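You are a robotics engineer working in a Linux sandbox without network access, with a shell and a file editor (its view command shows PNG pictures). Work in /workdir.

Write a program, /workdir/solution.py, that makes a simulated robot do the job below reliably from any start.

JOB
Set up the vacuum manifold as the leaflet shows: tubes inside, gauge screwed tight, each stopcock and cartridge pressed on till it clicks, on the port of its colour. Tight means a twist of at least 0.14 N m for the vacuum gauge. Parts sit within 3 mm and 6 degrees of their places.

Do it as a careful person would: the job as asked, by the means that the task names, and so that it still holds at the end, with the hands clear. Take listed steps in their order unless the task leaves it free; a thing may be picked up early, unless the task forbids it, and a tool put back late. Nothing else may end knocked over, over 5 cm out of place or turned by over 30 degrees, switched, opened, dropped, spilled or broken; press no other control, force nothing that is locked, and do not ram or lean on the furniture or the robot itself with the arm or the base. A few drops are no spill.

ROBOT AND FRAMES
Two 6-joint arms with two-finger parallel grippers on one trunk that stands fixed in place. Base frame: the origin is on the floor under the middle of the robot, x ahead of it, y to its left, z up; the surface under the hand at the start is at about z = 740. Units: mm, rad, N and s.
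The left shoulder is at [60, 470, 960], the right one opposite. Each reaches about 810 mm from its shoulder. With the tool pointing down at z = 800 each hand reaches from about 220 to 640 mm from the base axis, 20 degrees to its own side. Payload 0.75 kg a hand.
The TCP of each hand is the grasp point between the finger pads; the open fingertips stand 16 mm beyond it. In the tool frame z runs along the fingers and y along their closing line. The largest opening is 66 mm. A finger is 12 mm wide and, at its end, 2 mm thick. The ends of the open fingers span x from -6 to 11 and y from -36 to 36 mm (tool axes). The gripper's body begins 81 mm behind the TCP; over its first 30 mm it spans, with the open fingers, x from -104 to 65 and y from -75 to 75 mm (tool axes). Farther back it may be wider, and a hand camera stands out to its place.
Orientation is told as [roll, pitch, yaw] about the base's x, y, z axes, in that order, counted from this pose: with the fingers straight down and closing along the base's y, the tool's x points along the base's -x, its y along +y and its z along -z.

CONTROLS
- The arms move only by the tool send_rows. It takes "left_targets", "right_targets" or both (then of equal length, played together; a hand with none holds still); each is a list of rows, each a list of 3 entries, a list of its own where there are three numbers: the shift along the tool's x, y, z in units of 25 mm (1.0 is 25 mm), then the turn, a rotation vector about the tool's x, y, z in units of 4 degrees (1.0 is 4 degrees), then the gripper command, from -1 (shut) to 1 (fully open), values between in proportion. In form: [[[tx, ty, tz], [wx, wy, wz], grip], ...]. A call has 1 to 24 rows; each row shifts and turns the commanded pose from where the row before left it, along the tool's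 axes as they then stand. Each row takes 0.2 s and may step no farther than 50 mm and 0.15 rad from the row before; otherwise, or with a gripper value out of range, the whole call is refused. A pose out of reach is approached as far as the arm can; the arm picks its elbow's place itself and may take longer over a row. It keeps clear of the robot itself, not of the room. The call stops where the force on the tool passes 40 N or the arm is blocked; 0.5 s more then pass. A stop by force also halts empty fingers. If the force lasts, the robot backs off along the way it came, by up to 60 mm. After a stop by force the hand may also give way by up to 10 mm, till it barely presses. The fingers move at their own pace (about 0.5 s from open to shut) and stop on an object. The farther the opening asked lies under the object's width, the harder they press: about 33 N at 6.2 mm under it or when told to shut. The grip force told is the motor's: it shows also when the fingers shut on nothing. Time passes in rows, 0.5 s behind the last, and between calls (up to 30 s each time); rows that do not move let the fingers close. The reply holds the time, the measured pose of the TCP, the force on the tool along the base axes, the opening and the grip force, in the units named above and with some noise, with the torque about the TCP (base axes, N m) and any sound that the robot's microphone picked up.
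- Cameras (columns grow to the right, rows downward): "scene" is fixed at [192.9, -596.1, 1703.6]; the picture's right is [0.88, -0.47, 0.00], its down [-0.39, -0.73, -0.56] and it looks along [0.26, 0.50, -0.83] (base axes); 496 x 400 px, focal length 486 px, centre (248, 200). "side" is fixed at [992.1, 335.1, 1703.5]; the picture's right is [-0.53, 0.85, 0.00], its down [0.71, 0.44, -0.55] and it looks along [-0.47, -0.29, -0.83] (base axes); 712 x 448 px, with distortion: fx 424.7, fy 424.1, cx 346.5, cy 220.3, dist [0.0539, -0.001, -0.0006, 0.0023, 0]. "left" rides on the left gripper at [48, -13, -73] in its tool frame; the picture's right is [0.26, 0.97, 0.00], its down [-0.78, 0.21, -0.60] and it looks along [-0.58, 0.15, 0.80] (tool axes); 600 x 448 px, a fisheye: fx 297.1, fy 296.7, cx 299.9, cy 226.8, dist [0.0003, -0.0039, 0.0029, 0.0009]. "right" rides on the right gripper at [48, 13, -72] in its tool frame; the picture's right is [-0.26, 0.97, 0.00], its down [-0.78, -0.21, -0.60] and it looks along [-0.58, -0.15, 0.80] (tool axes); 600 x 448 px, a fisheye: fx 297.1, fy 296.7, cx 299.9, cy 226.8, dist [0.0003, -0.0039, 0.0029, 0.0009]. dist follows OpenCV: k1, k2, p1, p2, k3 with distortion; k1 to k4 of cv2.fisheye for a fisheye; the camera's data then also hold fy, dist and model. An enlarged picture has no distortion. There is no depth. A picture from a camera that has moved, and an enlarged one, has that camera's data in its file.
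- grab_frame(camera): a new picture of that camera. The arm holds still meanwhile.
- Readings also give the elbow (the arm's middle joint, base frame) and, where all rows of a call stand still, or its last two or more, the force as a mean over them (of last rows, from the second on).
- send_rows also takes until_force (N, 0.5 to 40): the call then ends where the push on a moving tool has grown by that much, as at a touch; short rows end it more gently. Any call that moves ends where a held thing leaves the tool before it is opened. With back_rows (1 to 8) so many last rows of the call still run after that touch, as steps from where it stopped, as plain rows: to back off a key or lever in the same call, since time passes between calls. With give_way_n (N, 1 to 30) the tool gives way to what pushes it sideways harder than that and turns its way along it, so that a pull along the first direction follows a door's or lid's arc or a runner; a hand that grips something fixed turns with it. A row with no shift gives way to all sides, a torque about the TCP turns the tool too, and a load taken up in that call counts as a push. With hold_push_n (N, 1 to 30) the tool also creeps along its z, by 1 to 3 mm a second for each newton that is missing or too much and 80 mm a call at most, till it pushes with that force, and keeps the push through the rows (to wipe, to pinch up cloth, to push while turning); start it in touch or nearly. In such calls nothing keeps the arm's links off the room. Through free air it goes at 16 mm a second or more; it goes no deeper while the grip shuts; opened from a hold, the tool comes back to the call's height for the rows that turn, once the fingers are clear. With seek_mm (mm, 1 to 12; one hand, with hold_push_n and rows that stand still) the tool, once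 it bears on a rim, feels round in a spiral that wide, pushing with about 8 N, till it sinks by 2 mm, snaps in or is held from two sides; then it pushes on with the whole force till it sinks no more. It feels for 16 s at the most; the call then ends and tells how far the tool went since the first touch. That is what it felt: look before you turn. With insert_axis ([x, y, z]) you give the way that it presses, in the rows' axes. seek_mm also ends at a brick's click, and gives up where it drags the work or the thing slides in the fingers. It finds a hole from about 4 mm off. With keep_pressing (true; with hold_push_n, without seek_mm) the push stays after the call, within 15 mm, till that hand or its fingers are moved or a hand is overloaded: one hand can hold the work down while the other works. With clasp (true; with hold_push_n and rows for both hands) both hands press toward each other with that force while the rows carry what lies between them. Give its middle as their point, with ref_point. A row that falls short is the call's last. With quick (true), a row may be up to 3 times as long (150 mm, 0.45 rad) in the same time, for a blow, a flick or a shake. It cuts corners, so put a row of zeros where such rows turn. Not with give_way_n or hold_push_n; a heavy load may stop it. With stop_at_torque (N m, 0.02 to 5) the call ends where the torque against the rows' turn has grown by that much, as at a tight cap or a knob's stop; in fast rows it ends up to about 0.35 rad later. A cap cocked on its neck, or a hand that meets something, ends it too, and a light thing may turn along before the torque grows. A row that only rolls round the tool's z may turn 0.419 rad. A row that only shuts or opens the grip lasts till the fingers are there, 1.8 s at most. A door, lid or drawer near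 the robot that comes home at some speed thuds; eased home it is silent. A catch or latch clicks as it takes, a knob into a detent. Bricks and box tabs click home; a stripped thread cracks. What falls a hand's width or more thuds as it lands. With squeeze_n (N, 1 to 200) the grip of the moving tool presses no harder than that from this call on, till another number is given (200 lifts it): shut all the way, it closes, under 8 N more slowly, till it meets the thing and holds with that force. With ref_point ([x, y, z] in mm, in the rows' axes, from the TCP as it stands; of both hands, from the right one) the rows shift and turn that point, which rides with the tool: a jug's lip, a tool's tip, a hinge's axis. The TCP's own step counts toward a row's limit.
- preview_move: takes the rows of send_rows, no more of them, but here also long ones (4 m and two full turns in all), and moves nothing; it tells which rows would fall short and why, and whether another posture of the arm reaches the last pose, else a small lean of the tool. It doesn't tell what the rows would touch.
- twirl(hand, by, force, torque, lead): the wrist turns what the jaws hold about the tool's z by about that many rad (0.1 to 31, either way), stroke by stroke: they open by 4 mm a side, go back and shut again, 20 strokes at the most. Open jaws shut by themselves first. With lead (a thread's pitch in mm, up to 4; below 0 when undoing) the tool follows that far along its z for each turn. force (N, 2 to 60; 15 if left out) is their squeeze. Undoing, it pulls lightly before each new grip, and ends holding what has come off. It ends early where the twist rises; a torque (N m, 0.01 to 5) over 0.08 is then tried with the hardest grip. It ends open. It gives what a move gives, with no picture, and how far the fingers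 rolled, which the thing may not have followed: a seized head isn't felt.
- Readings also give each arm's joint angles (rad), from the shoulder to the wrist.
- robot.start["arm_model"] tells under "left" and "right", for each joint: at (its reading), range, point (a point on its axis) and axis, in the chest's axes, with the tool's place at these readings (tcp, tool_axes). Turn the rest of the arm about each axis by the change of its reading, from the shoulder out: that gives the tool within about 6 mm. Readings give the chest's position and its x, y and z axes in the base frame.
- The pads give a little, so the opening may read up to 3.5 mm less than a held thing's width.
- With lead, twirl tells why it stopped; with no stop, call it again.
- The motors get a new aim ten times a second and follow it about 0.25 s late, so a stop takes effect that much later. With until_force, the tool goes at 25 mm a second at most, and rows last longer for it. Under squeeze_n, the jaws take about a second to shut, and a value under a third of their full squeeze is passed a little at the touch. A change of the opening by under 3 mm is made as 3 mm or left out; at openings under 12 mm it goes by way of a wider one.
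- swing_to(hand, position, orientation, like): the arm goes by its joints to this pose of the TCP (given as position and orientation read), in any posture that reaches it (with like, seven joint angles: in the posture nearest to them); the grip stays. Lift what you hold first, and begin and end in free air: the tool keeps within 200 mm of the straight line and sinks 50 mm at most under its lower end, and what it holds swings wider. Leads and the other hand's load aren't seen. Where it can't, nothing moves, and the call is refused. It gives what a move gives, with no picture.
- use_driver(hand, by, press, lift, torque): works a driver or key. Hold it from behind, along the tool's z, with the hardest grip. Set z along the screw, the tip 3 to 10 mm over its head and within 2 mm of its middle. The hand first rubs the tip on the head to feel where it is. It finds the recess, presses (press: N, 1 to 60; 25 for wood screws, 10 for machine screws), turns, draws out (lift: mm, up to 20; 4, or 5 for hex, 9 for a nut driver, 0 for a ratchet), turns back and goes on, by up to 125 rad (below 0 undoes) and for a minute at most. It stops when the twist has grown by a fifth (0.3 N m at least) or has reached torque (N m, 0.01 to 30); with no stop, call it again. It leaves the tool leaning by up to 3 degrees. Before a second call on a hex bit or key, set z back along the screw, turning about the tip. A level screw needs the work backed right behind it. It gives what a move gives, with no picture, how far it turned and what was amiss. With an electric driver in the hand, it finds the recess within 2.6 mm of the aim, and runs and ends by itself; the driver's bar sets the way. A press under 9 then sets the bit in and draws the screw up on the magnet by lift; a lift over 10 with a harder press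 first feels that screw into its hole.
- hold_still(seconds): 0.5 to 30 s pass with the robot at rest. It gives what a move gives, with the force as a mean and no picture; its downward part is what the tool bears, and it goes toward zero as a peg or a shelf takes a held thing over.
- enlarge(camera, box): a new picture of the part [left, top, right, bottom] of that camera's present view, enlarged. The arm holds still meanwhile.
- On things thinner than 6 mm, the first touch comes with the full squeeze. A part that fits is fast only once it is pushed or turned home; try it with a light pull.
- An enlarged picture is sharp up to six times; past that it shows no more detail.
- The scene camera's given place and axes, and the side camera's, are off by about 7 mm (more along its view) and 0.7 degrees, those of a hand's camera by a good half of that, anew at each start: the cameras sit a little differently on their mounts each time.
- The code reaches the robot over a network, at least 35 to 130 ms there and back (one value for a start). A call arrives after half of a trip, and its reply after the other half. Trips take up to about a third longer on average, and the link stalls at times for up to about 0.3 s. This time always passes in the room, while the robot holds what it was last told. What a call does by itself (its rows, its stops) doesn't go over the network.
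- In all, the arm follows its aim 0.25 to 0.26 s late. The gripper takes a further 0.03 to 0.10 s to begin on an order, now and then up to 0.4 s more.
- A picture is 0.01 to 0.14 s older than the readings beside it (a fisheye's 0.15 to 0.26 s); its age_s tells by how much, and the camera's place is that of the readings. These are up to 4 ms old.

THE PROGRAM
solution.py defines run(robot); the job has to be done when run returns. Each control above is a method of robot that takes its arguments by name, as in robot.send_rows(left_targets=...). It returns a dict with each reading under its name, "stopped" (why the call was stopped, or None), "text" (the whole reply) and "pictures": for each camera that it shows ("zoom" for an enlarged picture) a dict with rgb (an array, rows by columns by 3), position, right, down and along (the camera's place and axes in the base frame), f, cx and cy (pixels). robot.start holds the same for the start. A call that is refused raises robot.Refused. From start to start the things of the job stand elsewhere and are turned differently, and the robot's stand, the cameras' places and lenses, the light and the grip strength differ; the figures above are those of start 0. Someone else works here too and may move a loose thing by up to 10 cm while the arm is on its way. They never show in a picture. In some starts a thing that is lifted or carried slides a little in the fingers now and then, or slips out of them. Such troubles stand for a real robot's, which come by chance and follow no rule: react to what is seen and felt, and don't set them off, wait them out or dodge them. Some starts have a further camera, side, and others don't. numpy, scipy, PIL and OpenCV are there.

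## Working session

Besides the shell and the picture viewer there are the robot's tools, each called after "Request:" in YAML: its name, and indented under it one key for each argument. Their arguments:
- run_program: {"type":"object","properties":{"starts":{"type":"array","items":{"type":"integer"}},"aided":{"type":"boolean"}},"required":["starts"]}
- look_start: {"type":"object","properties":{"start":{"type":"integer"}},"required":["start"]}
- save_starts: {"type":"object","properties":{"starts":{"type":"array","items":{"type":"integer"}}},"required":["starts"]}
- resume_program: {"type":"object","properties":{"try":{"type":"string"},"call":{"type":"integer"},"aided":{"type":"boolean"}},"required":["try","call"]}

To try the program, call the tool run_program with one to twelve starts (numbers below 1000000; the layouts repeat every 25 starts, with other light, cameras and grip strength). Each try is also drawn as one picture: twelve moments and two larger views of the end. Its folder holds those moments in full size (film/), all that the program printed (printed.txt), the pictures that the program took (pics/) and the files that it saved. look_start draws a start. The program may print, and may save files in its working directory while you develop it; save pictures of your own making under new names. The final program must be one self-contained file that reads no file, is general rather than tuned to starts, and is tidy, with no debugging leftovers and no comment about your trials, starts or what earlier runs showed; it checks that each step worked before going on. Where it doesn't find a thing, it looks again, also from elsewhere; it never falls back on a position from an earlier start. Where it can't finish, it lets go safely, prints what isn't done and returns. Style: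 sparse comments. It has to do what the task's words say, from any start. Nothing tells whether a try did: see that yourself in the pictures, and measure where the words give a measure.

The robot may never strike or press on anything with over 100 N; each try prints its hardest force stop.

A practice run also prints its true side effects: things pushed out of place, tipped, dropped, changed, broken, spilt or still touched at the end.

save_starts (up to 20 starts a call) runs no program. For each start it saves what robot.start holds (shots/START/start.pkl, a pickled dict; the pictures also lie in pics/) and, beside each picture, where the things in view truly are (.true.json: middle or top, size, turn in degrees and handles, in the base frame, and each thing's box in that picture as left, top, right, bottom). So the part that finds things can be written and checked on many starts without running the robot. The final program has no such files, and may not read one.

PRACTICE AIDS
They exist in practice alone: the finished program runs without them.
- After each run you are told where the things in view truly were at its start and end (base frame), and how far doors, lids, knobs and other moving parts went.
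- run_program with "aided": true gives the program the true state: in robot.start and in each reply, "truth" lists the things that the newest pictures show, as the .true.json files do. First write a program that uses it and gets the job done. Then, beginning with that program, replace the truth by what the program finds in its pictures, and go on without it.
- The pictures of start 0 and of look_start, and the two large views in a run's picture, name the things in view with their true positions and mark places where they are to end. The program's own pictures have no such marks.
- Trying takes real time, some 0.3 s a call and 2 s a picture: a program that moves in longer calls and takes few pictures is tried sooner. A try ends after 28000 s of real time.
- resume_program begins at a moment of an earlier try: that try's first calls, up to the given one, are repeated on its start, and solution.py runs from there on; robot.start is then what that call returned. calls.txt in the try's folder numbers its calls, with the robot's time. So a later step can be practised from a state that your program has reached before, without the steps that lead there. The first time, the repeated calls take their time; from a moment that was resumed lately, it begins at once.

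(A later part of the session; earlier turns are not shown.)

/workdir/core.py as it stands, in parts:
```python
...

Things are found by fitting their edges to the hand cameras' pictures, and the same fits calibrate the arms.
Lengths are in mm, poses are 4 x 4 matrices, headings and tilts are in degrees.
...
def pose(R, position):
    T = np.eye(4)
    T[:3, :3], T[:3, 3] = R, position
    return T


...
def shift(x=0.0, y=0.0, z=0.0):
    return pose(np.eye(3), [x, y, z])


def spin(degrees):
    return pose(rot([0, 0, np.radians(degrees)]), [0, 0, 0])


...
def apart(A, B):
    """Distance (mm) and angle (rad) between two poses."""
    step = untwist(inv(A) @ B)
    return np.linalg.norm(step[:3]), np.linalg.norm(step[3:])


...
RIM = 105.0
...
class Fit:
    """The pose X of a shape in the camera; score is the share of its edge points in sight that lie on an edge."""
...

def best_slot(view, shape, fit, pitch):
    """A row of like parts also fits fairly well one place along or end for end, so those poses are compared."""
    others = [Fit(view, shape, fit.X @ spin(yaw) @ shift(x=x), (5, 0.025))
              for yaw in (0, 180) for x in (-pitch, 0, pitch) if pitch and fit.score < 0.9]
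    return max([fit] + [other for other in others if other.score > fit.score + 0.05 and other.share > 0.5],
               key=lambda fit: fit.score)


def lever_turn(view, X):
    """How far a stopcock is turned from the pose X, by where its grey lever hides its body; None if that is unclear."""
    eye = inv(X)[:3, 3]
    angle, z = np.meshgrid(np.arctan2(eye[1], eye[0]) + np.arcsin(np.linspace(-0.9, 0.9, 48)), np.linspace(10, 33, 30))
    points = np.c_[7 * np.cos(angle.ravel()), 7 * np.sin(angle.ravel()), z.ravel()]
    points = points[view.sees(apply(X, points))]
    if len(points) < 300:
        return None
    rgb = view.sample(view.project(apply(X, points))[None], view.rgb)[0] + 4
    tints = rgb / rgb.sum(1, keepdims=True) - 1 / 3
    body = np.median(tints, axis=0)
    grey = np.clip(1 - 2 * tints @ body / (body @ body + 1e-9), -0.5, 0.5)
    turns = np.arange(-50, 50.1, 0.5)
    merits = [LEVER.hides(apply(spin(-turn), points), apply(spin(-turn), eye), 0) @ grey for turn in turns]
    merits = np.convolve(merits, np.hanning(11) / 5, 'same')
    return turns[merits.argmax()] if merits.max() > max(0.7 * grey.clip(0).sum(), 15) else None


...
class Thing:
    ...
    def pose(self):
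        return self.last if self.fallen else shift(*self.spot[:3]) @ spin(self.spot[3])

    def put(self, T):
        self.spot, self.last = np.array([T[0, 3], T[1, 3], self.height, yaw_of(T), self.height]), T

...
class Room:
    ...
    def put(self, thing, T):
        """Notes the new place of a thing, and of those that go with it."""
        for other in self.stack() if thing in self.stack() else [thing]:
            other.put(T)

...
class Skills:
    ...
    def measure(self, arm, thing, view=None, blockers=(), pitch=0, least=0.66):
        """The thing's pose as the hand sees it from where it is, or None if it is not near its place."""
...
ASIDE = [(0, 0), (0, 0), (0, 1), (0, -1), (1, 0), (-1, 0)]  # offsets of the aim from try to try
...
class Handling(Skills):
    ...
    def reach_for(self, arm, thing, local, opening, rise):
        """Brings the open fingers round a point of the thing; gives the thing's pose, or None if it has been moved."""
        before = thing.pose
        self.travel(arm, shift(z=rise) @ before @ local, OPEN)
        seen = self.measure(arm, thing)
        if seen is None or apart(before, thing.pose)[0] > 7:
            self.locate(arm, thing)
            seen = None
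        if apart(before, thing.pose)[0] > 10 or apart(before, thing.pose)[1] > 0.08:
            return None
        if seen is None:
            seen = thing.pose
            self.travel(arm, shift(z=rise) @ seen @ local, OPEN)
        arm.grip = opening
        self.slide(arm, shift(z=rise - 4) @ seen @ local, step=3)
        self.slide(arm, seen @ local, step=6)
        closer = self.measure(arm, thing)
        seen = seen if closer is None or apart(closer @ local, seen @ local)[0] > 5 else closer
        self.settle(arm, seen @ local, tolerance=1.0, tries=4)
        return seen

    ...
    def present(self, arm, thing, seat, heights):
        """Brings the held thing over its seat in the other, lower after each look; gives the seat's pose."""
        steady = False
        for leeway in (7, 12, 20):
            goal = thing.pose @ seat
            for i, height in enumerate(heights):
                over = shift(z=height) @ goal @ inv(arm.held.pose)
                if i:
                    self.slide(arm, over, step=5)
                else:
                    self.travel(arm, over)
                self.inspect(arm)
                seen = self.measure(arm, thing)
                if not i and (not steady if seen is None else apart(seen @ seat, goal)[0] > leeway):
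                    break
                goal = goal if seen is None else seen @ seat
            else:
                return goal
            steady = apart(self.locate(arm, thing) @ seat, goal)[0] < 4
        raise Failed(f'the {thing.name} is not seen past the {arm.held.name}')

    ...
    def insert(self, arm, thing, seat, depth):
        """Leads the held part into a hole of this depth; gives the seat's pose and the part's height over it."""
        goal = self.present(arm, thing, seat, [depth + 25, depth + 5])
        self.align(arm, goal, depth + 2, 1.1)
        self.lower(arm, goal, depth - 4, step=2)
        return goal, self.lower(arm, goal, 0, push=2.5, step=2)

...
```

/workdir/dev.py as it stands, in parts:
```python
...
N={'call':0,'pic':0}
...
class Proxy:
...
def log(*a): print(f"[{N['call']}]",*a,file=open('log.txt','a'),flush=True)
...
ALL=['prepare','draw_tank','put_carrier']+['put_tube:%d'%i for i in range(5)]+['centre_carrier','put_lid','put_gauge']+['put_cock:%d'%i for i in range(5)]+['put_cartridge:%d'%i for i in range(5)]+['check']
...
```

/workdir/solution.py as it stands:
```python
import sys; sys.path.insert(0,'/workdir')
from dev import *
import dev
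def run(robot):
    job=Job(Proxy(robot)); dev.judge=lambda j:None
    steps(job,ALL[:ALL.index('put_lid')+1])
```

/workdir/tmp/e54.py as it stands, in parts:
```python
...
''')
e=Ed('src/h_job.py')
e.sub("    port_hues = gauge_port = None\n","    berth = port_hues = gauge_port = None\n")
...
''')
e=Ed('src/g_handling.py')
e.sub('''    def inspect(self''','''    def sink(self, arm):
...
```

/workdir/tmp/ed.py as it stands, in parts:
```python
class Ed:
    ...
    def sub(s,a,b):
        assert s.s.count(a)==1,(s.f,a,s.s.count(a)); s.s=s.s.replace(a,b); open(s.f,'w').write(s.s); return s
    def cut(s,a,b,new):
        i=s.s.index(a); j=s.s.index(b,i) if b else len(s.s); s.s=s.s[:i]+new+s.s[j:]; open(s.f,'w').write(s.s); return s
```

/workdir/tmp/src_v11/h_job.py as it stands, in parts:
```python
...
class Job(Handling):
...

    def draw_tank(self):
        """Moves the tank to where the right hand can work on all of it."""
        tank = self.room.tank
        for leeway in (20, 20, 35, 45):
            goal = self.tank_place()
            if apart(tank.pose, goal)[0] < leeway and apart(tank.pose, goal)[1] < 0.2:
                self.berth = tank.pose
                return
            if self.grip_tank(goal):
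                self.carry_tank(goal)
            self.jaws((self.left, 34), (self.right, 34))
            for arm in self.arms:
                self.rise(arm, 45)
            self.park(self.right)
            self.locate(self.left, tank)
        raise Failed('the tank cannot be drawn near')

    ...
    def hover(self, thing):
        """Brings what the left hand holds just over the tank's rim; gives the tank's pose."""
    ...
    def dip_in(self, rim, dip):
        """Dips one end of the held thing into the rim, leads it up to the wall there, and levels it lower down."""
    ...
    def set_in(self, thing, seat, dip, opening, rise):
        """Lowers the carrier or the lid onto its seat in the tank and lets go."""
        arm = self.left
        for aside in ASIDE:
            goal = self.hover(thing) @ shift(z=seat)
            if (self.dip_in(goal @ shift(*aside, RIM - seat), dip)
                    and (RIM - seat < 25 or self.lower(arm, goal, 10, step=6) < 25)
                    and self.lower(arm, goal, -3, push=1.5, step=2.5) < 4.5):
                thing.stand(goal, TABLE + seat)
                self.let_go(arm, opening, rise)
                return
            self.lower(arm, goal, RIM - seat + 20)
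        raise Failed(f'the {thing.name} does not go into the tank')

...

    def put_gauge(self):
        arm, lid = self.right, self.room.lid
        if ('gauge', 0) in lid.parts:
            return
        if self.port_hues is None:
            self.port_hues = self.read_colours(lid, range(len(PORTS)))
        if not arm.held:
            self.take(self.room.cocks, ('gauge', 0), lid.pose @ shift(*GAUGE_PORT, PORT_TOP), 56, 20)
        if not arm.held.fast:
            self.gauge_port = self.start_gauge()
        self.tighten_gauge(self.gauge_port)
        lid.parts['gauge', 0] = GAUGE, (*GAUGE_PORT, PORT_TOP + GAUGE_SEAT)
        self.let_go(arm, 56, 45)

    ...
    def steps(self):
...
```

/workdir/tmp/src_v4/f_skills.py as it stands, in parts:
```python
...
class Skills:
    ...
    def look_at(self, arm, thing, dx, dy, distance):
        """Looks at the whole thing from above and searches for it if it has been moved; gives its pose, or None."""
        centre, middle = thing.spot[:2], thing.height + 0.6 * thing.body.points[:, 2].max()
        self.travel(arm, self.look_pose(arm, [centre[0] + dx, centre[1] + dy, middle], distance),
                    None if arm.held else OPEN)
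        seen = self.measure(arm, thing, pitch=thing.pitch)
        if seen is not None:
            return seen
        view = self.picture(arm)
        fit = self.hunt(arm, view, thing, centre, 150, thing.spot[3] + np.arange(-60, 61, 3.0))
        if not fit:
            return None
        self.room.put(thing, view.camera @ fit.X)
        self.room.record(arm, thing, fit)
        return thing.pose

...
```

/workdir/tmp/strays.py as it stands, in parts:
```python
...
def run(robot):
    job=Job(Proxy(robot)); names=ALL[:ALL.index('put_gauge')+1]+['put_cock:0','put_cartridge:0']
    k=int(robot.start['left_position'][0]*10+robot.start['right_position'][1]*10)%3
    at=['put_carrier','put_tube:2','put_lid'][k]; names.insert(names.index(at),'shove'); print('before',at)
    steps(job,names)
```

```bash
cd /workdir; PYTHONPATH=tmp python3 - <<'E'
from ed import Ed
Ed('src/c_vision.py').cut('def best_slot','def lever_turn','''def best_slot(view, shape, fit, pitch):
    """A row of like parts also fits fairly well some places along or end for end, so those poses are compared."""
    others = [Fit(view, shape, fit.X @ spin(yaw) @ shift(x=i * pitch), (5, 0.025))
              for yaw in (0, 180) for i in range(-3, 4) if pitch and fit.score < 0.9]
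    better = [other for other in others if other.score > fit.score + 0.05 and other.count > 1.05 * fit.count]
    return max([fit] + better, key=lambda fit: fit.score)


''')
Ed('src/g_handling.py').sub("""        seen = self.measure(arm, thing)
        if seen is None or apart(before, thing.pose)[0] > 7:""","""        seen = self.measure(arm, thing, pitch=thing.pitch)
        if seen is None or apart(before, thing.pose)[0] > 7:""")
Ed('src/g_handling.py').sub("""        for leeway in (7, 12, 20):
            goal = thing.pose @ seat""","""        for leeway, pitch in ((7, thing.pitch), (12, 0), (20, 0)):
            goal = thing.pose @ seat""")
Ed('src/g_handling.py').sub("""                seen = self.measure(arm, thing)
                if not i and""","""                seen = self.measure(arm, thing, pitch=0 if i else pitch)
                if not i and""")
E
./build.sh; grep -n -A9 "^def best_slot" core.py; cat tmp/dips.py; for r in runs/060_* runs/063_*; do ./lg.sh $(basename $r) 200 | grep -E "watch held|dip_in|lower to -3|===== put_(lid|carrier)" | sed -E 's/.*vs tank., \(\[([^]]*)\].*/W \1/; s/.*===== /## /; s/.*dip_in/D/; s/.*lower to -3 push 1.5 got (\[[^]]*\]).*/G \1/' | awk '/^W/{printf "W(%s %s) ",$2,$3; next}{printf "%s ",$0}END{print ""}' | sed 's/,//g' | cut -c1-330; done
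```

```text
521:def best_slot(view, shape, fit, pitch):
522-    """A row of like parts also fits fairly well some places along or end for end, so those poses are compared."""
523-    others = [Fit(view, shape, fit.X @ spin(yaw) @ shift(x=i * pitch), (5, 0.025))
524-              for yaw in (0, 180) for i in range(-3, 4) if pitch and fit.score < 0.9]
525-    better = [other for other in others if other.score > fit.score + 0.05 and other.count > 1.05 * fit.count]
526-    return max([fit] + better, key=lambda fit: fit.score)
527-
528-
529-def lever_turn(view, X):
530-    """How far a stopcock is turned from the pose X, by where its grey lever hides its body; None if that is unclear."""
import glob,re,json,sys,numpy as np
np.set_printoptions(precision=1,suppress=True,linewidth=200)
rows=[]
for f in sorted(sum([glob.glob('runs/%s_*/log.txt'%r) for r in sys.argv[1:]],[])):
    try: T={c:t for c,t in map(json.loads,open(f.replace('log.txt','truth.txt')))}
    except Exception: continue
    L=open(f).read().split('\n')
    for i,l in enumerate(L):
        if ' dip_in ' in l:
            ins=[x for x in L[:i] if 'inspect' in x][-1]
            w=[x for x in L[:i] if 'watch held' in x][-1]
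            name='carrier' if 'carrier' in ins else 'lid'
            num=lambda s:[float(x) for x in re.findall(r'-?\d+\.?\d*',s)]
            def rel(c):
                t=T.get(c)
                if not t: return None
                t=t if isinstance(t,list) else list(t.values())
                a=[x for x in t if 'tank' in x['name']]; b=[x for x in t if name in x['name']]
                if not a or not b: return None
                a,b=a[0],b[0]; y=np.radians(a['yaw']); d=np.subtract(b['centre'],a['centre'])
                return np.array([d[0]*np.cos(y)+d[1]*np.sin(y),-d[0]*np.sin(y)+d[1]*np.cos(y),d[2],b['yaw']-a['yaw'],b['tilt']])
            cw=int(num(w)[0]); ci=int(num(ins)[0])
            if 'FAIL' in w: continue
            bel=np.array(num(w.split(' (',1)[1])[:6])
            st=[x for x in L[:i] if 'slide left' in x][-1]
            print(f[5:-8],name[:3],l.split('dip_in ')[1][0],'bel',bel[[0,1,5]],'true',rel(cw),'| end bel',np.array(num(l.split('dip_in ')[1])),'true',rel(ci),re.search(r'str \d+',st)[0])
## put_carrier W(0.3 0.5) W(0.3 -0.5) D True [0.5 1. -14.2 -0. -0.1 0.2] G [2.6 0.9 -0.4] ## put_lid W(-0.8 1.4) W(-0. ) D False [4. 1.3 0.6 0.8 -0. -0.3] W(-0.3 1.5) W(-0.3 3.1) D False [4.1 1.8 0.9 0.8 -0.1 0.1] W(-0.4 2.1) W(0.5 2.7) D False [3.6 2.7 1. 0.7 -0. 0.3] W(0. ) W(-0. ) D True [1.8 -1.1 -12.2 -0.1 -0.1 -0.] G [1.9 
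## put_carrier W(0.2 2.9) W(0.6 2.2) D True [0.9 -0.6 -14. -0.2 -0. -0.1] G [0.6 -1.1 0.7] ## put_lid W(0.9 1.2) W(0.5 1.2) D True [0.2 0.1 -12.8 0. -0.4 -0.] G [0. -0.1 0.1] 
## put_carrier W(0.8 -1.9) W(0.8 -1.2) D True [-0. 0.3 -14.7 -0.6 0. 0.2] G [-0.4 -0.8 -0.2] ## put_lid W(1.5 0.7) W(0.8 1.6) D True [0.7 -0.3 -13.2 -0.1 -0.1 -0.1] G [0.8 -0.2 -0.3] 
## put_carrier W(0.8 1.) W(1. ) D True [1.3 0.5 -14.5 -0.2 -0.1 -0.] G [2.5 -0.5 -0.3] ## put_lid W(1.1 1.4) W(0.9 1.4) D True [1.3 -0.7 -12.7 -0.3 0.1 0.1] G [1.7 -0.5 0.1] 
## put_carrier W(0.8 0.) W(0.9 -0.2) D True [1.1 0.2 -13.2 0.1 0.2 -0.3] G [2.3 1. -0.6] ## put_lid W(0.7 1.1) W(0.9 2.) D True [1.2 -1.1 -12.4 0. -0.1 -0.1] G [1.3 -1.1 0.7] 
## put_carrier W(1.8 -0.7) W(1.4 -0.3) D True [1.4 0.7 -12.7 0.1 -0.3 0.1] G [0.8 0.9 -1.4] ## put_lid W(0.2 -0.2) W(0.4 -0.2) D True [1.6 1.3 -12.9 0.2 0. -0.2] G [1.8 1.2 -0.4] 
## put_carrier W(-1.6 3.2) W(-1.2 2.4) D True [1. 1.2 -11.3 0.1 -0.6 0.2] G [1.2 -0.6 -0.6] ## put_lid W(0.6 4.1) W(0.5 3.6) D True [0.9 -0.9 -12.9 -0.2 -0. -0.] G [1.4 -0.7 -0.1] 
## put_carrier W(1.4 -0.9) W(0.8 -0.5) D True [1.5 -0.4 -12.3 -0.2 -0.1 0.3] G [0.7 -0.9 0.1] ## put_lid W(1.3 0.6) W(1. ) D True [0. 0.1 -11.7 -0.1 0.1 -0.] G [0.2 0. 1.1] 
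## put_carrier W(0.1 2.2) W(0.4 2.1) D True [1.6 -0.1 -13.1 0.1 -0.2 -0.2] G [3. -0.8 0.3] ## put_lid W(1.2 1.6) W(1.4 1.6) D True [0.9 0. -13.3 0.1 -0.2 -0.] G [0.9 -0.2 -0.2] 
## put_carrier W(0.5 -0.9) W(-0.5 -0.7) D True [0.9 -0.4 -14. -0.4 -0.2 0.2] G [1.5 0. -0.6] ## put_lid W(1.5 0.4) W(1.3 0.) D True [0.3 -0.3 -13. 0. -0.6 0.1] G [-0.1 -0.5 -0.1] 
## put_carrier W(0.3 2.1) W(-0.2 1.6) D True [1.9 -2.9 -15. -0.4 -0.2 0.1] G [1. -0.9 -0.1] ## put_lid W(1.3 2.6) W(0.9 2.4) D True [0.8 -0.7 -12.8 -0.3 0. 0.1] G [1.3 -0.8 -0.4] 
## put_carrier W(-0.4 0.8) W(-0.4 1.) D True [0. -0.5 -14.3 -0.1 0. -0.3] G [-0.6 -0.7 -0.5] ## put_lid W(0.9 2.) W(0.4 1.5) D True [1.1 -0.5 -12.5 -0. -0.1 0.1] G [1.3 -0.4 -0.] 
## put_carrier W(0.7 -0.4) W(1.5 -0.1) D True [0.2 0.1 -15.3 -0.4 -0.2 0.3] G [0.5 -0.7 -0.8] ## put_lid W(0.2 -3.1) W(0.7 -5.2) D False [4.6 4.4 -3.4 0.5 -2.9 -0.4] W(-0.1 -2.5) W(1.5 -8.1) D False [3.8 1.3 1.9 -0.2 -0.2 -0.] W(-0.3 0.6) W(0.5 -3.8) D True [0.3 1.6 -11.1 0.4 -0.3 -0.1] G [0.4 2.5 1.5] 
```

```bash
cd /workdir; PYTHONPATH=tmp python3 - <<'E'
from ed import Ed
Ed('src/h_job.py').sub("""        for aside in ASIDE:
            goal = self.hover(thing) @ shift(z=seat)
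            if (self.dip_in(goal @ shift(*aside, RIM - seat), dip)""","""        for aside in (0, 0, 1.5, -1.5, 3, -3):
            goal = self.hover(thing) @ shift(0, aside, seat)
            if (self.dip_in(goal @ shift(z=RIM - seat), dip)""")
E
./build.sh; cat > tmp/slotsol.py <<'E'
import sys; sys.path.insert(0,'/workdir')
from dev import *
import dev
def run(robot):
    job=Job(Proxy(robot)); room=job.room
    rng=np.random.default_rng(int(abs(robot.start['left_position'][1])*1000)+int(robot.start['pictures']['scene']['rgb'].sum())%1000)
    plan={'draw_tank':room.tank,'put_carrier':room.carrier,'put_tube1':room.tubes,'put_tube2':room.tank,'put_tube4':room.tubes,'put_lid':room.lid,'put_gauge':room.cocks,
          'put_cock0':room.tank,'put_cock2':room.cocks,'put_cock4':room.cocks,'put_cartridge1':room.cartridges,'put_cartridge2':room.tank,'put_cartridge4':room.cartridges}
    att=job.attempt
    def attempt(step,*a):
        t=plan.get(step.__name__+''.join(map(str,a)))
        if t:
            k=rng.choice([-2,-1,1,2]); d=k*(t.pitch or 35)+rng.uniform(-5,5)
            log('SHIFT',t.name,round(d)); room.put(t,t.pose@shift(x=d))
            if t is room.tank and job.berth is not None: job.berth=t.pose
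        return att(step,*a)
    job.attempt=attempt
    steps(job,ALL)
E
cp tmp/slotsol.py solution.py; grep -n "N\['slot'\]" dev.py | head
```

```text
44:    f=_bs(view,shape,fit,pitch); N['slot']=f
59:    f=N['last'] if thing.fallen else N['slot']; d=untwist(inv(N['pred'])@f.X)
129:    if r is not None: log('raw',untwist(inv(level(arm.place()@arm.held.pose@inv(f.X)@N['slot'].X))@arm.place()@arm.held.pose)[:3])
```

Request:
run_program:
  starts: [158,139,145,127]
  aided: true

```text
start 158: the program crashed; ended at 81 s after 36 calls; force stops 0; side effects: none; picture: runs/064_start158/film.png
truly, at the start (base frame, mm): manifold tank middle [509.0, 68.0, 793.0], turned -61.0 degrees; tube carrier middle [480.0, 378.0, 786.0], turned -87.0 degrees; manifold lid middle [626.0, 365.0, 763.0], turned -91.0 degrees; collection tube middle [662.0, -187.0, 787.0], turned -94.0 degrees; collection tube middle [659.0, -227.0, 787.0], turned -94.0 degrees; collection tube middle [656.0, -267.0, 787.0], turned -94.0 degrees; collection tube middle [653.0, -307.0, 787.0], turned -94.0 degrees; collection tube middle [650.0, -347.0, 787.0], turned -94.0 degrees; red stopcock middle [424.0, -201.0, 764.0], turned -96.0 degrees; red cartridge middle [573.0, -328.0, 782.0], turned -81.0 degrees; yellow stopcock middle [416.0, -281.0, 764.0], turned -96.0 degrees; yellow cartridge middle [554.0, -209.0, 782.0], turned -81.0 degrees; green stopcock middle [433.0, -122.0, 764.0], turned -96.0 degrees; green cartridge middle [580.0, -367.0, 782.0], turned -81.0 degrees; blue stopcock middle [429.0, -162.0, 764.0], turned -96.0 degrees; blue cartridge middle [567.0, -288.0, 782.0], turned -81.0 degrees
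truly, at the end (base frame, mm): manifold tank middle [509.0, 68.0, 793.0], turned -61.0 degrees; tube carrier middle [480.0, 378.0, 786.0], turned -87.0 degrees; manifold lid middle [626.0, 365.0, 763.0], turned -91.0 degrees; collection tube middle [662.0, -187.0, 787.0], turned -94.0 degrees; collection tube middle [659.0, -227.0, 787.0], turned -94.0 degrees; collection tube middle [656.0, -267.0, 787.0], turned -94.0 degrees; collection tube middle [653.0, -307.0, 787.0], turned -94.0 degrees; collection tube middle [650.0, -347.0, 787.0], turned -94.0 degrees; red stopcock middle [424.0, -201.0, 764.0], turned -96.0 degrees; red cartridge middle [573.0, -328.0, 782.0], turned -81.0 degrees; yellow stopcock middle [416.0, -281.0, 764.0], turned -96.0 degrees; yellow cartridge middle [554.0, -209.0, 782.0], turned -81.0 degrees; green stopcock middle [433.0, -122.0, 764.0], turned -96.0 degrees; green cartridge middle [580.0, -367.0, 782.0], turned -81.0 degrees; blue stopcock middle [429.0, -162.0, 764.0], turned -96.0 degrees; blue cartridge middle [567.0, -288.0, 782.0], turned -81.0 degrees
AT prepare 36 , in checkpoint
    pickle.dump((N['call'],job),open(f'ck_{name}.pkl','wb'))
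    ~~~~~~~~~~~^^^^^^^^^^^^^^^^^^^^^^^^^^^^^^^^^^^^^^^^^^^^^
AttributeError: Can't get local object 'run.<locals>.attempt'

Traceback (most recent call last):
  File "/workdir/dev.py", line 118, in steps
    log('=====',n); p=n.split(':'); job.attempt(getattr(job,p[0]),*map(int,p[1:])); checkpoint(job,n.replace(':',''))
                                                                                    ~~~~~~~~~~^^^^^^^^^^^^^^^^^^^^^^^
  File "/workdir/dev.py", line 79, in checkpoint
    pickle.dump((N['call'],job),open(f'ck_{name}.pkl','wb'))
    ~~~~~~~~~~~^^^^^^^^^^^^^^^^^^^^^^^^^^^^^^^^^^^^^^^^^^^^^
AttributeError: Can't get local object 'run.<locals>.attempt'

During handling of the above exception, another exception occurred:

Traceback (most recent call last):
  File "solution.py", line 18, in run
    steps(job,ALL)
    ~~~~~^^^^^^^^^
  File "/workdir/dev.py", line 119, in steps
    except Exception: log(traceback.format_exc()); print('AT',n,N['call'],traceback.format_exc()[-200:]); job.give_up()
                                                                                                          ~~~~~~~~~~~^^
  File "/workdir/core.py", line 1978, in give_up
    self.regain()
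    ~~~~~~~~~~~^^
  File "/workdir/dev.py", line 109, in rg2
    log('RETRY',repr(sys.exc_info()[1])); checkpoint(s,'retry%d'%N['call'])
                                          ~~~~~~~~~~^^^^^^^^^^^^^^^^^^^^^^^
  File "/workdir/dev.py", line 79, in checkpoint
    pickle.dump((N['call'],job),open(f'ck_{name}.pkl','wb'))
    ~~~~~~~~~~~^^^^^^^^^^^^^^^^^^^^^^^^^^^^^^^^^^^^^^^^^^^^^
AttributeError: Can't get local object 'run.<locals>.attempt'

start 139: the program crashed; ended at 76 s after 35 calls; force stops 0; side effects: none; picture: runs/064_start139/film.png
truly, at the start (base frame, mm): manifold tank middle [498.0, 0.0, 793.0], turned -87.0 degrees; tube carrier middle [403.0, 314.0, 786.0], turned -114.0 degrees; manifold lid middle [628.0, 343.0, 763.0], turned -89.0 degrees; collection tube middle [656.0, -163.0, 787.0], turned -97.0 degrees; collection tube middle [652.0, -203.0, 787.0], turned -97.0 degrees; collection tube middle [647.0, -243.0, 787.0], turned -97.0 degrees; collection tube middle [643.0, -283.0, 787.0], turned -97.0 degrees; collection tube middle [638.0, -322.0, 787.0], turned -97.0 degrees; red stopcock middle [356.0, -253.0, 764.0], turned -68.0 degrees; red cartridge middle [558.0, -309.0, 782.0], turned -97.0 degrees; yellow stopcock middle [386.0, -327.0, 764.0], turned -68.0 degrees; yellow cartridge middle [572.0, -190.0, 782.0], turned -97.0 degrees; green stopcock middle [326.0, -179.0, 764.0], turned -68.0 degrees; green cartridge middle [553.0, -349.0, 782.0], turned -97.0 degrees; blue stopcock middle [341.0, -216.0, 764.0], turned -68.0 degrees; blue cartridge middle [563.0, -270.0, 782.0], turned -97.0 degrees
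truly, at the end (base frame, mm): manifold tank middle [498.0, 0.0, 793.0], turned -87.0 degrees; tube carrier middle [403.0, 314.0, 786.0], turned -114.0 degrees; manifold lid middle [628.0, 343.0, 763.0], turned -89.0 degrees; collection tube middle [656.0, -163.0, 787.0], turned -97.0 degrees; collection tube middle [652.0, -203.0, 787.0], turned -97.0 degrees; collection tube middle [647.0, -243.0, 787.0], turned -97.0 degrees; collection tube middle [643.0, -283.0, 787.0], turned -97.0 degrees; collection tube middle [638.0, -322.0, 787.0], turned -97.0 degrees; red stopcock middle [356.0, -253.0, 764.0], turned -68.0 degrees; red cartridge middle [558.0, -309.0, 782.0], turned -97.0 degrees; yellow stopcock middle [386.0, -327.0, 764.0], turned -68.0 degrees; yellow cartridge middle [572.0, -190.0, 782.0], turned -97.0 degrees; green stopcock middle [326.0, -179.0, 764.0], turned -68.0 degrees; green cartridge middle [553.0, -349.0, 782.0], turned -97.0 degrees; blue stopcock middle [341.0, -216.0, 764.0], turned -68.0 degrees; blue cartridge middle [563.0, -270.0, 782.0], turned -97.0 degrees
AT prepare 35 , in checkpoint
    pickle.dump((N['call'],job),open(f'ck_{name}.pkl','wb'))
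    ~~~~~~~~~~~^^^^^^^^^^^^^^^^^^^^^^^^^^^^^^^^^^^^^^^^^^^^^
AttributeError: Can't get local object 'run.<locals>.attempt'

Traceback (most recent call last):
  File "/workdir/dev.py", line 118, in steps
    log('=====',n); p=n.split(':'); job.attempt(getattr(job,p[0]),*map(int,p[1:])); checkpoint(job,n.replace(':',''))
                                                                                    ~~~~~~~~~~^^^^^^^^^^^^^^^^^^^^^^^
  File "/workdir/dev.py", line 79, in checkpoint
    pickle.dump((N['call'],job),open(f'ck_{name}.pkl','wb'))
    ~~~~~~~~~~~^^^^^^^^^^^^^^^^^^^^^^^^^^^^^^^^^^^^^^^^^^^^^
AttributeError: Can't get local object 'run.<locals>.attempt'

During handling of the above exception, another exception occurred:

Traceback (most recent call last):
  File "solution.py", line 18, in run
    steps(job,ALL)
    ~~~~~^^^^^^^^^
  File "/workdir/dev.py", line 119, in steps
    except Exception: log(traceback.format_exc()); print('AT',n,N['call'],traceback.format_exc()[-200:]); job.give_up()
                                                                                                          ~~~~~~~~~~~^^
  File "/workdir/core.py", line 1978, in give_up
    self.regain()
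    ~~~~~~~~~~~^^
  File "/workdir/dev.py", line 109, in rg2
    log('RETRY',repr(sys.exc_info()[1])); checkpoint(s,'retry%d'%N['call'])
                                          ~~~~~~~~~~^^^^^^^^^^^^^^^^^^^^^^^
  File "/workdir/dev.py", line 79, in checkpoint
    pickle.dump((N['call'],job),open(f'ck_{name}.pkl','wb'))
    ~~~~~~~~~~~^^^^^^^^^^^^^^^^^^^^^^^^^^^^^^^^^^^^^^^^^^^^^
AttributeError: Can't get local object 'run.<locals>.attempt'

start 145: the program crashed; ended at 76 s after 35 calls; force stops 0; side effects: none; picture: runs/064_start145/film.png
truly, at the start (base frame, mm): manifold tank middle [525.0, 44.0, 793.0], turned -80.0 degrees; tube carrier middle [457.0, 372.0, 786.0], turned -106.0 degrees; manifold lid middle [635.0, 360.0, 763.0], turned -90.0 degrees; collection tube middle [677.0, -227.0, 787.0], turned -95.0 degrees; collection tube middle [674.0, -267.0, 787.0], turned -95.0 degrees; collection tube middle [671.0, -307.0, 787.0], turned -95.0 degrees; collection tube middle [668.0, -347.0, 787.0], turned -95.0 degrees; collection tube middle [665.0, -387.0, 787.0], turned -95.0 degrees; red stopcock middle [376.0, -268.0, 764.0], turned -85.0 degrees; red cartridge middle [556.0, -347.0, 782.0], turned -101.0 degrees; yellow stopcock middle [383.0, -347.0, 764.0], turned -85.0 degrees; yellow cartridge middle [578.0, -229.0, 782.0], turned -101.0 degrees; green stopcock middle [370.0, -188.0, 764.0], turned -85.0 degrees; green cartridge middle [548.0, -387.0, 782.0], turned -101.0 degrees; blue stopcock middle [373.0, -228.0, 764.0], turned -85.0 degrees; blue cartridge middle [563.0, -308.0, 782.0], turned -101.0 degrees
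truly, at the end (base frame, mm): manifold tank middle [525.0, 44.0, 793.0], turned -80.0 degrees; tube carrier middle [457.0, 372.0, 786.0], turned -106.0 degrees; manifold lid middle [635.0, 360.0, 763.0], turned -90.0 degrees; collection tube middle [677.0, -227.0, 787.0], turned -95.0 degrees; collection tube middle [674.0, -267.0, 787.0], turned -95.0 degrees; collection tube middle [671.0, -307.0, 787.0], turned -95.0 degrees; collection tube middle [668.0, -347.0, 787.0], turned -95.0 degrees; collection tube middle [665.0, -387.0, 787.0], turned -95.0 degrees; red stopcock middle [376.0, -268.0, 764.0], turned -85.0 degrees; red cartridge middle [556.0, -347.0, 782.0], turned -101.0 degrees; yellow stopcock middle [383.0, -347.0, 764.0], turned -85.0 degrees; yellow cartridge middle [578.0, -229.0, 782.0], turned -101.0 degrees; green stopcock middle [370.0, -188.0, 764.0], turned -85.0 degrees; green cartridge middle [548.0, -387.0, 782.0], turned -101.0 degrees; blue stopcock middle [373.0, -228.0, 764.0], turned -85.0 degrees; blue cartridge middle [563.0, -308.0, 782.0], turned -101.0 degrees
AT prepare 35 , in checkpoint
    pickle.dump((N['call'],job),open(f'ck_{name}.pkl','wb'))
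    ~~~~~~~~~~~^^^^^^^^^^^^^^^^^^^^^^^^^^^^^^^^^^^^^^^^^^^^^
AttributeError: Can't get local object 'run.<locals>.attempt'

Traceback (most recent call last):
  File "/workdir/dev.py", line 118, in steps
    log('=====',n); p=n.split(':'); job.attempt(getattr(job,p[0]),*map(int,p[1:])); checkpoint(job,n.replace(':',''))
                                                                                    ~~~~~~~~~~^^^^^^^^^^^^^^^^^^^^^^^
  File "/workdir/dev.py", line 79, in checkpoint
    pickle.dump((N['call'],job),open(f'ck_{name}.pkl','wb'))
    ~~~~~~~~~~~^^^^^^^^^^^^^^^^^^^^^^^^^^^^^^^^^^^^^^^^^^^^^
AttributeError: Can't get local object 'run.<locals>.attempt'

During handling of the above exception, another exception occurred:

Traceback (most recent call last):
  File "solution.py", line 18, in run
    steps(job,ALL)
    ~~~~~^^^^^^^^^
  File "/workdir/dev.py", line 119, in steps
    except Exception: log(traceback.format_exc()); print('AT',n,N['call'],traceback.format_exc()[-200:]); job.give_up()
                                                                                                          ~~~~~~~~~~~^^
  File "/workdir/core.py", line 1978, in give_up
    self.regain()
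    ~~~~~~~~~~~^^
  File "/workdir/dev.py", line 109, in rg2
    log('RETRY',repr(sys.exc_info()[1])); checkpoint(s,'retry%d'%N['call'])
                                          ~~~~~~~~~~^^^^^^^^^^^^^^^^^^^^^^^
  File "/workdir/dev.py", line 79, in checkpoint
    pickle.dump((N['call'],job),open(f'ck_{name}.pkl','wb'))
    ~~~~~~~~~~~^^^^^^^^^^^^^^^^^^^^^^^^^^^^^^^^^^^^^^^^^^^^^
AttributeError: Can't get local object 'run.<locals>.attempt'

start 127: the program crashed; ended at 78 s after 35 calls; force stops 0; side effects: none; picture: runs/064_start127/film.png
truly, at the start (base frame, mm): manifold tank middle [473.0, 26.0, 793.0], turned -81.0 degrees; tube carrier middle [389.0, 352.0, 786.0], turned -68.0 degrees; manifold lid middle [635.0, 360.0, 763.0], turned -90.0 degrees; collection tube middle [690.0, -227.0, 787.0], turned -101.0 degrees; collection tube middle [682.0, -266.0, 787.0], turned -101.0 degrees; collection tube middle [674.0, -306.0, 787.0], turned -101.0 degrees; collection tube middle [666.0, -345.0, 787.0], turned -101.0 degrees; collection tube middle [658.0, -384.0, 787.0], turned -101.0 degrees; red stopcock middle [396.0, -243.0, 764.0], turned -79.0 degrees; red cartridge middle [575.0, -374.0, 782.0], turned -85.0 degrees; yellow stopcock middle [411.0, -321.0, 764.0], turned -79.0 degrees; yellow cartridge middle [566.0, -255.0, 782.0], turned -85.0 degrees; green stopcock middle [381.0, -164.0, 764.0], turned -79.0 degrees; green cartridge middle [579.0, -414.0, 782.0], turned -85.0 degrees; blue stopcock middle [388.0, -204.0, 764.0], turned -79.0 degrees; blue cartridge middle [572.0, -334.0, 782.0], turned -85.0 degrees
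truly, at the end (base frame, mm): manifold tank middle [473.0, 26.0, 793.0], turned -81.0 degrees; tube carrier middle [389.0, 352.0, 786.0], turned -68.0 degrees; manifold lid middle [635.0, 360.0, 763.0], turned -90.0 degrees; collection tube middle [690.0, -227.0, 787.0], turned -101.0 degrees; collection tube middle [682.0, -266.0, 787.0], turned -101.0 degrees; collection tube middle [674.0, -306.0, 787.0], turned -101.0 degrees; collection tube middle [666.0, -345.0, 787.0], turned -101.0 degrees; collection tube middle [658.0, -384.0, 787.0], turned -101.0 degrees; red stopcock middle [396.0, -243.0, 764.0], turned -79.0 degrees; red cartridge middle [575.0, -374.0, 782.0], turned -85.0 degrees; yellow stopcock middle [411.0, -321.0, 764.0], turned -79.0 degrees; yellow cartridge middle [566.0, -255.0, 782.0], turned -85.0 degrees; green stopcock middle [381.0, -164.0, 764.0], turned -79.0 degrees; green cartridge middle [579.0, -414.0, 782.0], turned -85.0 degrees; blue stopcock middle [388.0, -204.0, 764.0], turned -79.0 degrees; blue cartridge middle [572.0, -334.0, 782.0], turned -85.0 degrees
AT prepare 35 , in checkpoint
    pickle.dump((N['call'],job),open(f'ck_{name}.pkl','wb'))
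    ~~~~~~~~~~~^^^^^^^^^^^^^^^^^^^^^^^^^^^^^^^^^^^^^^^^^^^^^
AttributeError: Can't get local object 'run.<locals>.attempt'

Traceback (most recent call last):
  File "/workdir/dev.py", line 118, in steps
    log('=====',n); p=n.split(':'); job.attempt(getattr(job,p[0]),*map(int,p[1:])); checkpoint(job,n.replace(':',''))
                                                                                    ~~~~~~~~~~^^^^^^^^^^^^^^^^^^^^^^^
  File "/workdir/dev.py", line 79, in checkpoint
    pickle.dump((N['call'],job),open(f'ck_{name}.pkl','wb'))
    ~~~~~~~~~~~^^^^^^^^^^^^^^^^^^^^^^^^^^^^^^^^^^^^^^^^^^^^^
AttributeError: Can't get local object 'run.<locals>.attempt'

During handling of the above exception, another exception occurred:

Traceback (most recent call last):
  File "solution.py", line 18, in run
    steps(job,ALL)
    ~~~~~^^^^^^^^^
  File "/workdir/dev.py", line 119, in steps
    except Exception: log(traceback.format_exc()); print('AT',n,N['call'],traceback.format_exc()[-200:]); job.give_up()
                                                                                                          ~~~~~~~~~~~^^
  File "/workdir/core.py", line 1978, in give_up
    self.regain()
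    ~~~~~~~~~~~^^
  File "/workdir/dev.py", line 109, in rg2
    log('RETRY',repr(sys.exc_info()[1])); checkpoint(s,'retry%d'%N['call'])
                                          ~~~~~~~~~~^^^^^^^^^^^^^^^^^^^^^^^
  File "/workdir/dev.py", line 79, in checkpoint
    pickle.dump((N['call'],job),open(f'ck_{name}.pkl','wb'))
    ~~~~~~~~~~~^^^^^^^^^^^^^^^^^^^^^^^^^^^^^^^^^^^^^^^^^^^^^
AttributeError: Can't get local object 'run.<locals>.attempt'
```

```bash
cd /workdir; rm -rf runs/064_*/pics runs/064_*/pk; cat > tmp/slotsol.py <<'E'
import sys; sys.path.insert(0,'/workdir')
from dev import *
import dev
PLAN={'draw_tank':'tank','put_carrier':'carrier','put_tube1':'tubes','put_tube2':'tank','put_tube4':'tubes','put_lid':'lid','put_gauge':'cocks',
      'put_cock0':'tank','put_cock2':'cocks','put_cock4':'cocks','put_cartridge1':'cartridges','put_cartridge2':'tank','put_cartridge4':'cartridges'}
R={}
_att=Job.attempt
def attempt(job,step,*a):
    n=N.get('stepname'); room=job.room
    key=next((k for k in PLAN if k.rstrip('01234')+''.join(map(str,a))==k and getattr(job,k.rstrip('01234'))==step),None)
    if key:
        t=getattr(room,PLAN[key]); rng=R['rng']
        k=rng.choice([-2,-1,1,2]); d=k*(t.pitch or 35)+rng.uniform(-5,5)
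        log('SHIFT',t.name,round(d)); room.put(t,t.pose@shift(x=d))
        if t is room.tank and job.berth is not None: job.berth=t.pose
    return _att(job,step,*a)
Job.attempt=attempt
def run(robot):
    R['rng']=np.random.default_rng(int(robot.start['pictures']['scene']['rgb'].sum()))
    steps(Job(Proxy(robot)),ALL)
E
cp tmp/slotsol.py solution.py; python3 -c "import runpy; runpy.run_path('solution.py')" && echo ok
```

```text
ok
```

Request:
run_program:
  starts: [158,139,145,127]
  aided: true

```text
start 158: the program ran to its end; ended at 1543 s after 698 calls; force stops 0; side effects: none; picture: runs/065_start158/film.png
truly, at the start (base frame, mm): manifold tank middle [509.0, 68.0, 793.0], turned -61.0 degrees; tube carrier middle [480.0, 378.0, 786.0], turned -87.0 degrees; manifold lid middle [626.0, 365.0, 763.0], turned -91.0 degrees; collection tube middle [662.0, -187.0, 787.0], turned -94.0 degrees; collection tube middle [659.0, -227.0, 787.0], turned -94.0 degrees; collection tube middle [656.0, -267.0, 787.0], turned -94.0 degrees; collection tube middle [653.0, -307.0, 787.0], turned -94.0 degrees; collection tube middle [650.0, -347.0, 787.0], turned -94.0 degrees; red stopcock middle [424.0, -201.0, 764.0], turned -96.0 degrees; red cartridge middle [573.0, -328.0, 782.0], turned -81.0 degrees; yellow stopcock middle [416.0, -281.0, 764.0], turned -96.0 degrees; yellow cartridge middle [554.0, -209.0, 782.0], turned -81.0 degrees; green stopcock middle [433.0, -122.0, 764.0], turned -96.0 degrees; green cartridge middle [580.0, -367.0, 782.0], turned -81.0 degrees; blue stopcock middle [429.0, -162.0, 764.0], turned -96.0 degrees; blue cartridge middle [567.0, -288.0, 782.0], turned -81.0 degrees
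truly, at the end (base frame, mm): manifold tank middle [310.0, 23.0, 793.0], turned -84.0 degrees; tube carrier middle [311.0, 23.0, 794.0], turned -85.0 degrees; manifold lid middle [309.0, 22.0, 855.0], turned -85.0 degrees; collection tube middle [286.0, 122.0, 794.0], turned 39.0 degrees; red stopcock middle [285.0, 118.0, 887.0], turned -84.0 degrees; red cartridge middle [285.0, 120.0, 933.0], turned -114.0 degrees; yellow stopcock middle [288.0, 83.0, 887.0], turned -84.0 degrees; yellow cartridge middle [288.0, 85.0, 933.0], turned 4.0 degrees; green stopcock middle [292.0, 48.0, 887.0], turned -84.0 degrees; green cartridge middle [292.0, 50.0, 933.0], turned -34.0 degrees; blue stopcock middle [295.0, 14.0, 887.0], turned -84.0 degrees; blue cartridge middle [295.0, 15.0, 933.0], turned -64.0 degrees; purple stopcock middle [298.0, -21.0, 887.0], turned -85.0 degrees; purple cartridge middle [298.0, -20.0, 933.0], turned -64.0 degrees; vacuum gauge middle [304.0, -79.0, 891.0], turned 70.0 degrees; valve holder middle [419.0, -234.0, 748.0], turned -96.0 degrees
JUDGE OK worst 2.1 mm 1 deg yaws [0.0, 0.0, 0.0, 0.0, -1.0] calls 698

start 139: the program ran to its end; ended at 1771 s after 831 calls; force stops 0; side effects: none; picture: runs/065_start139/film.png
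truly, at the start (base frame, mm): manifold tank middle [498.0, 0.0, 793.0], turned -87.0 degrees; tube carrier middle [403.0, 314.0, 786.0], turned -114.0 degrees; manifold lid middle [628.0, 343.0, 763.0], turned -89.0 degrees; collection tube middle [656.0, -163.0, 787.0], turned -97.0 degrees; collection tube middle [652.0, -203.0, 787.0], turned -97.0 degrees; collection tube middle [647.0, -243.0, 787.0], turned -97.0 degrees; collection tube middle [643.0, -283.0, 787.0], turned -97.0 degrees; collection tube middle [638.0, -322.0, 787.0], turned -97.0 degrees; red stopcock middle [356.0, -253.0, 764.0], turned -68.0 degrees; red cartridge middle [558.0, -309.0, 782.0], turned -97.0 degrees; yellow stopcock middle [386.0, -327.0, 764.0], turned -68.0 degrees; yellow cartridge middle [572.0, -190.0, 782.0], turned -97.0 degrees; green stopcock middle [326.0, -179.0, 764.0], turned -68.0 degrees; green cartridge middle [553.0, -349.0, 782.0], turned -97.0 degrees; blue stopcock middle [341.0, -216.0, 764.0], turned -68.0 degrees; blue cartridge middle [563.0, -270.0, 782.0], turned -97.0 degrees
truly, at the end (base frame, mm): manifold tank middle [310.0, 7.0, 793.0], turned -80.0 degrees; tube carrier middle [310.0, 7.0, 794.0], turned -80.0 degrees; manifold lid middle [311.0, 6.0, 855.0], turned -80.0 degrees; collection tube middle [278.0, 103.0, 794.0], turned -5.0 degrees; red stopcock middle [280.0, 101.0, 887.0], turned -81.0 degrees; red cartridge middle [279.0, 103.0, 933.0], turned -111.0 degrees; yellow stopcock middle [446.0, 156.0, 746.0], turned 154.0 degrees; yellow cartridge middle [425.0, 113.0, 749.0], turned 153.0 degrees; green stopcock middle [291.0, 32.0, 887.0], turned -81.0 degrees; green cartridge middle [291.0, 34.0, 933.0], turned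 -77.0 degrees; blue stopcock middle [297.0, -3.0, 887.0], turned -81.0 degrees; blue cartridge middle [297.0, -1.0, 933.0], turned -70.0 degrees; purple stopcock middle [303.0, -37.0, 887.0], turned -81.0 degrees; purple cartridge middle [303.0, -35.0, 933.0], turned -59.0 degrees; vacuum gauge middle [313.0, -95.0, 891.0], turned 121.0 degrees; valve holder middle [365.0, -283.0, 748.0], turned -68.0 degrees
Trying again: the lid is not seen well
Trying again: the lid is not seen well
Trying again: the lid is not seen well
Trying again: the lid is not seen well
AT check 819 ^^^^^^^^^^^^^^^^^^^^^^^^^^^^^^^^^^^^^^^^^^^^^^^^^^^^^^^^^^
  File "/workdir/core.py", line 1209, in locate
    raise Failed(f'the {thing.name} is not seen well')
core.Failed: the lid is not seen well

JUDGE ('BAD', 3, ['1 tubes seen', 'yellow stopcock', 'yellow cartridge']) worst 236.5 mm 126 deg yaws [-1.0, -126.0, -1.0, -1.0, -1.0] calls 831

start 145: the program ran to its end; ended at 1386 s after 656 calls; force stops 0; side effects: none; picture: runs/065_start145/film.png
truly, at the start (base frame, mm): manifold tank middle [525.0, 44.0, 793.0], turned -80.0 degrees; tube carrier middle [457.0, 372.0, 786.0], turned -106.0 degrees; manifold lid middle [635.0, 360.0, 763.0], turned -90.0 degrees; collection tube middle [677.0, -227.0, 787.0], turned -95.0 degrees; collection tube middle [674.0, -267.0, 787.0], turned -95.0 degrees; collection tube middle [671.0, -307.0, 787.0], turned -95.0 degrees; collection tube middle [668.0, -347.0, 787.0], turned -95.0 degrees; collection tube middle [665.0, -387.0, 787.0], turned -95.0 degrees; red stopcock middle [376.0, -268.0, 764.0], turned -85.0 degrees; red cartridge middle [556.0, -347.0, 782.0], turned -101.0 degrees; yellow stopcock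 middle [383.0, -347.0, 764.0], turned -85.0 degrees; yellow cartridge middle [578.0, -229.0, 782.0], turned -101.0 degrees; green stopcock middle [370.0, -188.0, 764.0], turned -85.0 degrees; green cartridge middle [548.0, -387.0, 782.0], turned -101.0 degrees; blue stopcock middle [373.0, -228.0, 764.0], turned -85.0 degrees; blue cartridge middle [563.0, -308.0, 782.0], turned -101.0 degrees
truly, at the end (base frame, mm): manifold tank middle [324.0, 27.0, 793.0], turned -74.0 degrees; tube carrier middle [325.0, 26.0, 794.0], turned -75.0 degrees; manifold lid middle [323.0, 28.0, 855.0], turned -74.0 degrees; collection tube middle [285.0, 119.0, 794.0], turned -14.0 degrees; red stopcock middle [282.0, 118.0, 887.0], turned -74.0 degrees; red cartridge middle [282.0, 120.0, 933.0], turned -115.0 degrees; yellow stopcock middle [292.0, 85.0, 887.0], turned -76.0 degrees; yellow cartridge middle [291.0, 86.0, 933.0], turned -89.0 degrees; green stopcock middle [301.0, 51.0, 887.0], turned -74.0 degrees; green cartridge middle [301.0, 53.0, 933.0], turned -87.0 degrees; blue stopcock middle [311.0, 17.0, 887.0], turned -74.0 degrees; blue cartridge middle [309.0, 19.0, 933.0], turned -85.0 degrees; purple stopcock middle [320.0, -17.0, 887.0], turned -75.0 degrees; purple cartridge middle [318.0, -14.0, 933.0], turned -36.0 degrees; vacuum gauge middle [335.0, -73.0, 891.0], turned 104.0 degrees; valve holder middle [374.0, -299.0, 748.0], turned -86.0 degrees
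JUDGE OK worst 3.1 mm 3 deg yaws [0.0, -2.0, 0.0, 0.0, -1.0] calls 656

start 127: the program ran to its end; ended at 1401 s after 682 calls; force stops 5, the hardest at 60 N; side effects: none; picture: runs/065_start127/film.png
truly, at the start (base frame, mm): manifold tank middle [473.0, 26.0, 793.0], turned -81.0 degrees; tube carrier middle [389.0, 352.0, 786.0], turned -68.0 degrees; manifold lid middle [635.0, 360.0, 763.0], turned -90.0 degrees; collection tube middle [690.0, -227.0, 787.0], turned -101.0 degrees; collection tube middle [682.0, -266.0, 787.0], turned -101.0 degrees; collection tube middle [674.0, -306.0, 787.0], turned -101.0 degrees; collection tube middle [666.0, -345.0, 787.0], turned -101.0 degrees; collection tube middle [658.0, -384.0, 787.0], turned -101.0 degrees; red stopcock middle [396.0, -243.0, 764.0], turned -79.0 degrees; red cartridge middle [575.0, -374.0, 782.0], turned -85.0 degrees; yellow stopcock middle [411.0, -321.0, 764.0], turned -79.0 degrees; yellow cartridge middle [566.0, -255.0, 782.0], turned -85.0 degrees; green stopcock middle [381.0, -164.0, 764.0], turned -79.0 degrees; green cartridge middle [579.0, -414.0, 782.0], turned -85.0 degrees; blue stopcock middle [388.0, -204.0, 764.0], turned -79.0 degrees; blue cartridge middle [572.0, -334.0, 782.0], turned -85.0 degrees
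truly, at the end (base frame, mm): manifold tank middle [316.0, 13.0, 793.0], turned -84.0 degrees; tube carrier middle [317.0, 15.0, 794.0], turned -84.0 degrees; manifold lid middle [315.0, 14.0, 855.0], turned -84.0 degrees; collection tube middle [295.0, 79.0, 794.0], turned -5.0 degrees; collection tube middle [291.0, 113.0, 794.0], turned 49.0 degrees; red stopcock middle [289.0, 110.0, 887.0], turned -85.0 degrees; red cartridge middle [575.0, -374.0, 782.0], turned -85.0 degrees; yellow stopcock middle [293.0, 75.0, 887.0], turned -86.0 degrees; yellow cartridge middle [566.0, -255.0, 782.0], turned -85.0 degrees; green stopcock middle [380.0, -165.0, 764.0], turned -79.0 degrees; green cartridge middle [579.0, -414.0, 782.0], turned -85.0 degrees; blue stopcock middle [388.0, -204.0, 764.0], turned -79.0 degrees; blue cartridge middle [572.0, -334.0, 782.0], turned -85.0 degrees; purple stopcock middle [403.0, -282.0, 764.0], turned -79.0 degrees; purple cartridge middle [569.0, -294.0, 782.0], turned -85.0 degrees; vacuum gauge middle [310.0, -87.0, 891.0], turned 122.0 degrees
Trying again: the tube carrier does not go into the tank
Trying again: stopped in row 23 (right hand): the force on the tool passed its limit at 56 N (the readings are from after the stop); the commanded pose is now the measured one
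Trying again: stopped in row 9 (right hand): the force on the tool passed its limit at 46 N (the readings are from after the stop); the commanded pose is now the measured one
Trying again: stopped in row 8 (right hand): the force on the tool passed its limit at 40 N (the readings are from after the stop); the commanded pose is now the measured one
Trying again: stopped in row 9 (right hand): the force on the tool passed its limit at 50 N (the readings are from after the stop); the commanded pose is now the measured one
AT put_cock:2 669 opped(reply['stopped'])
core.Stopped: stopped in row 10 (right hand): the force on the tool passed its limit at 60 N (the readings are from after the stop); the commanded pose is now the measured one

JUDGE ('BAD', 9, ['2 tubes seen', 'red cartridge', 'yellow cartridge', 'green stopcock', 'green cartridge']) worst 582.2 mm 5 deg yaws [-1.0, -2.0, 5.0, 5.0, 5.0] calls 682
```

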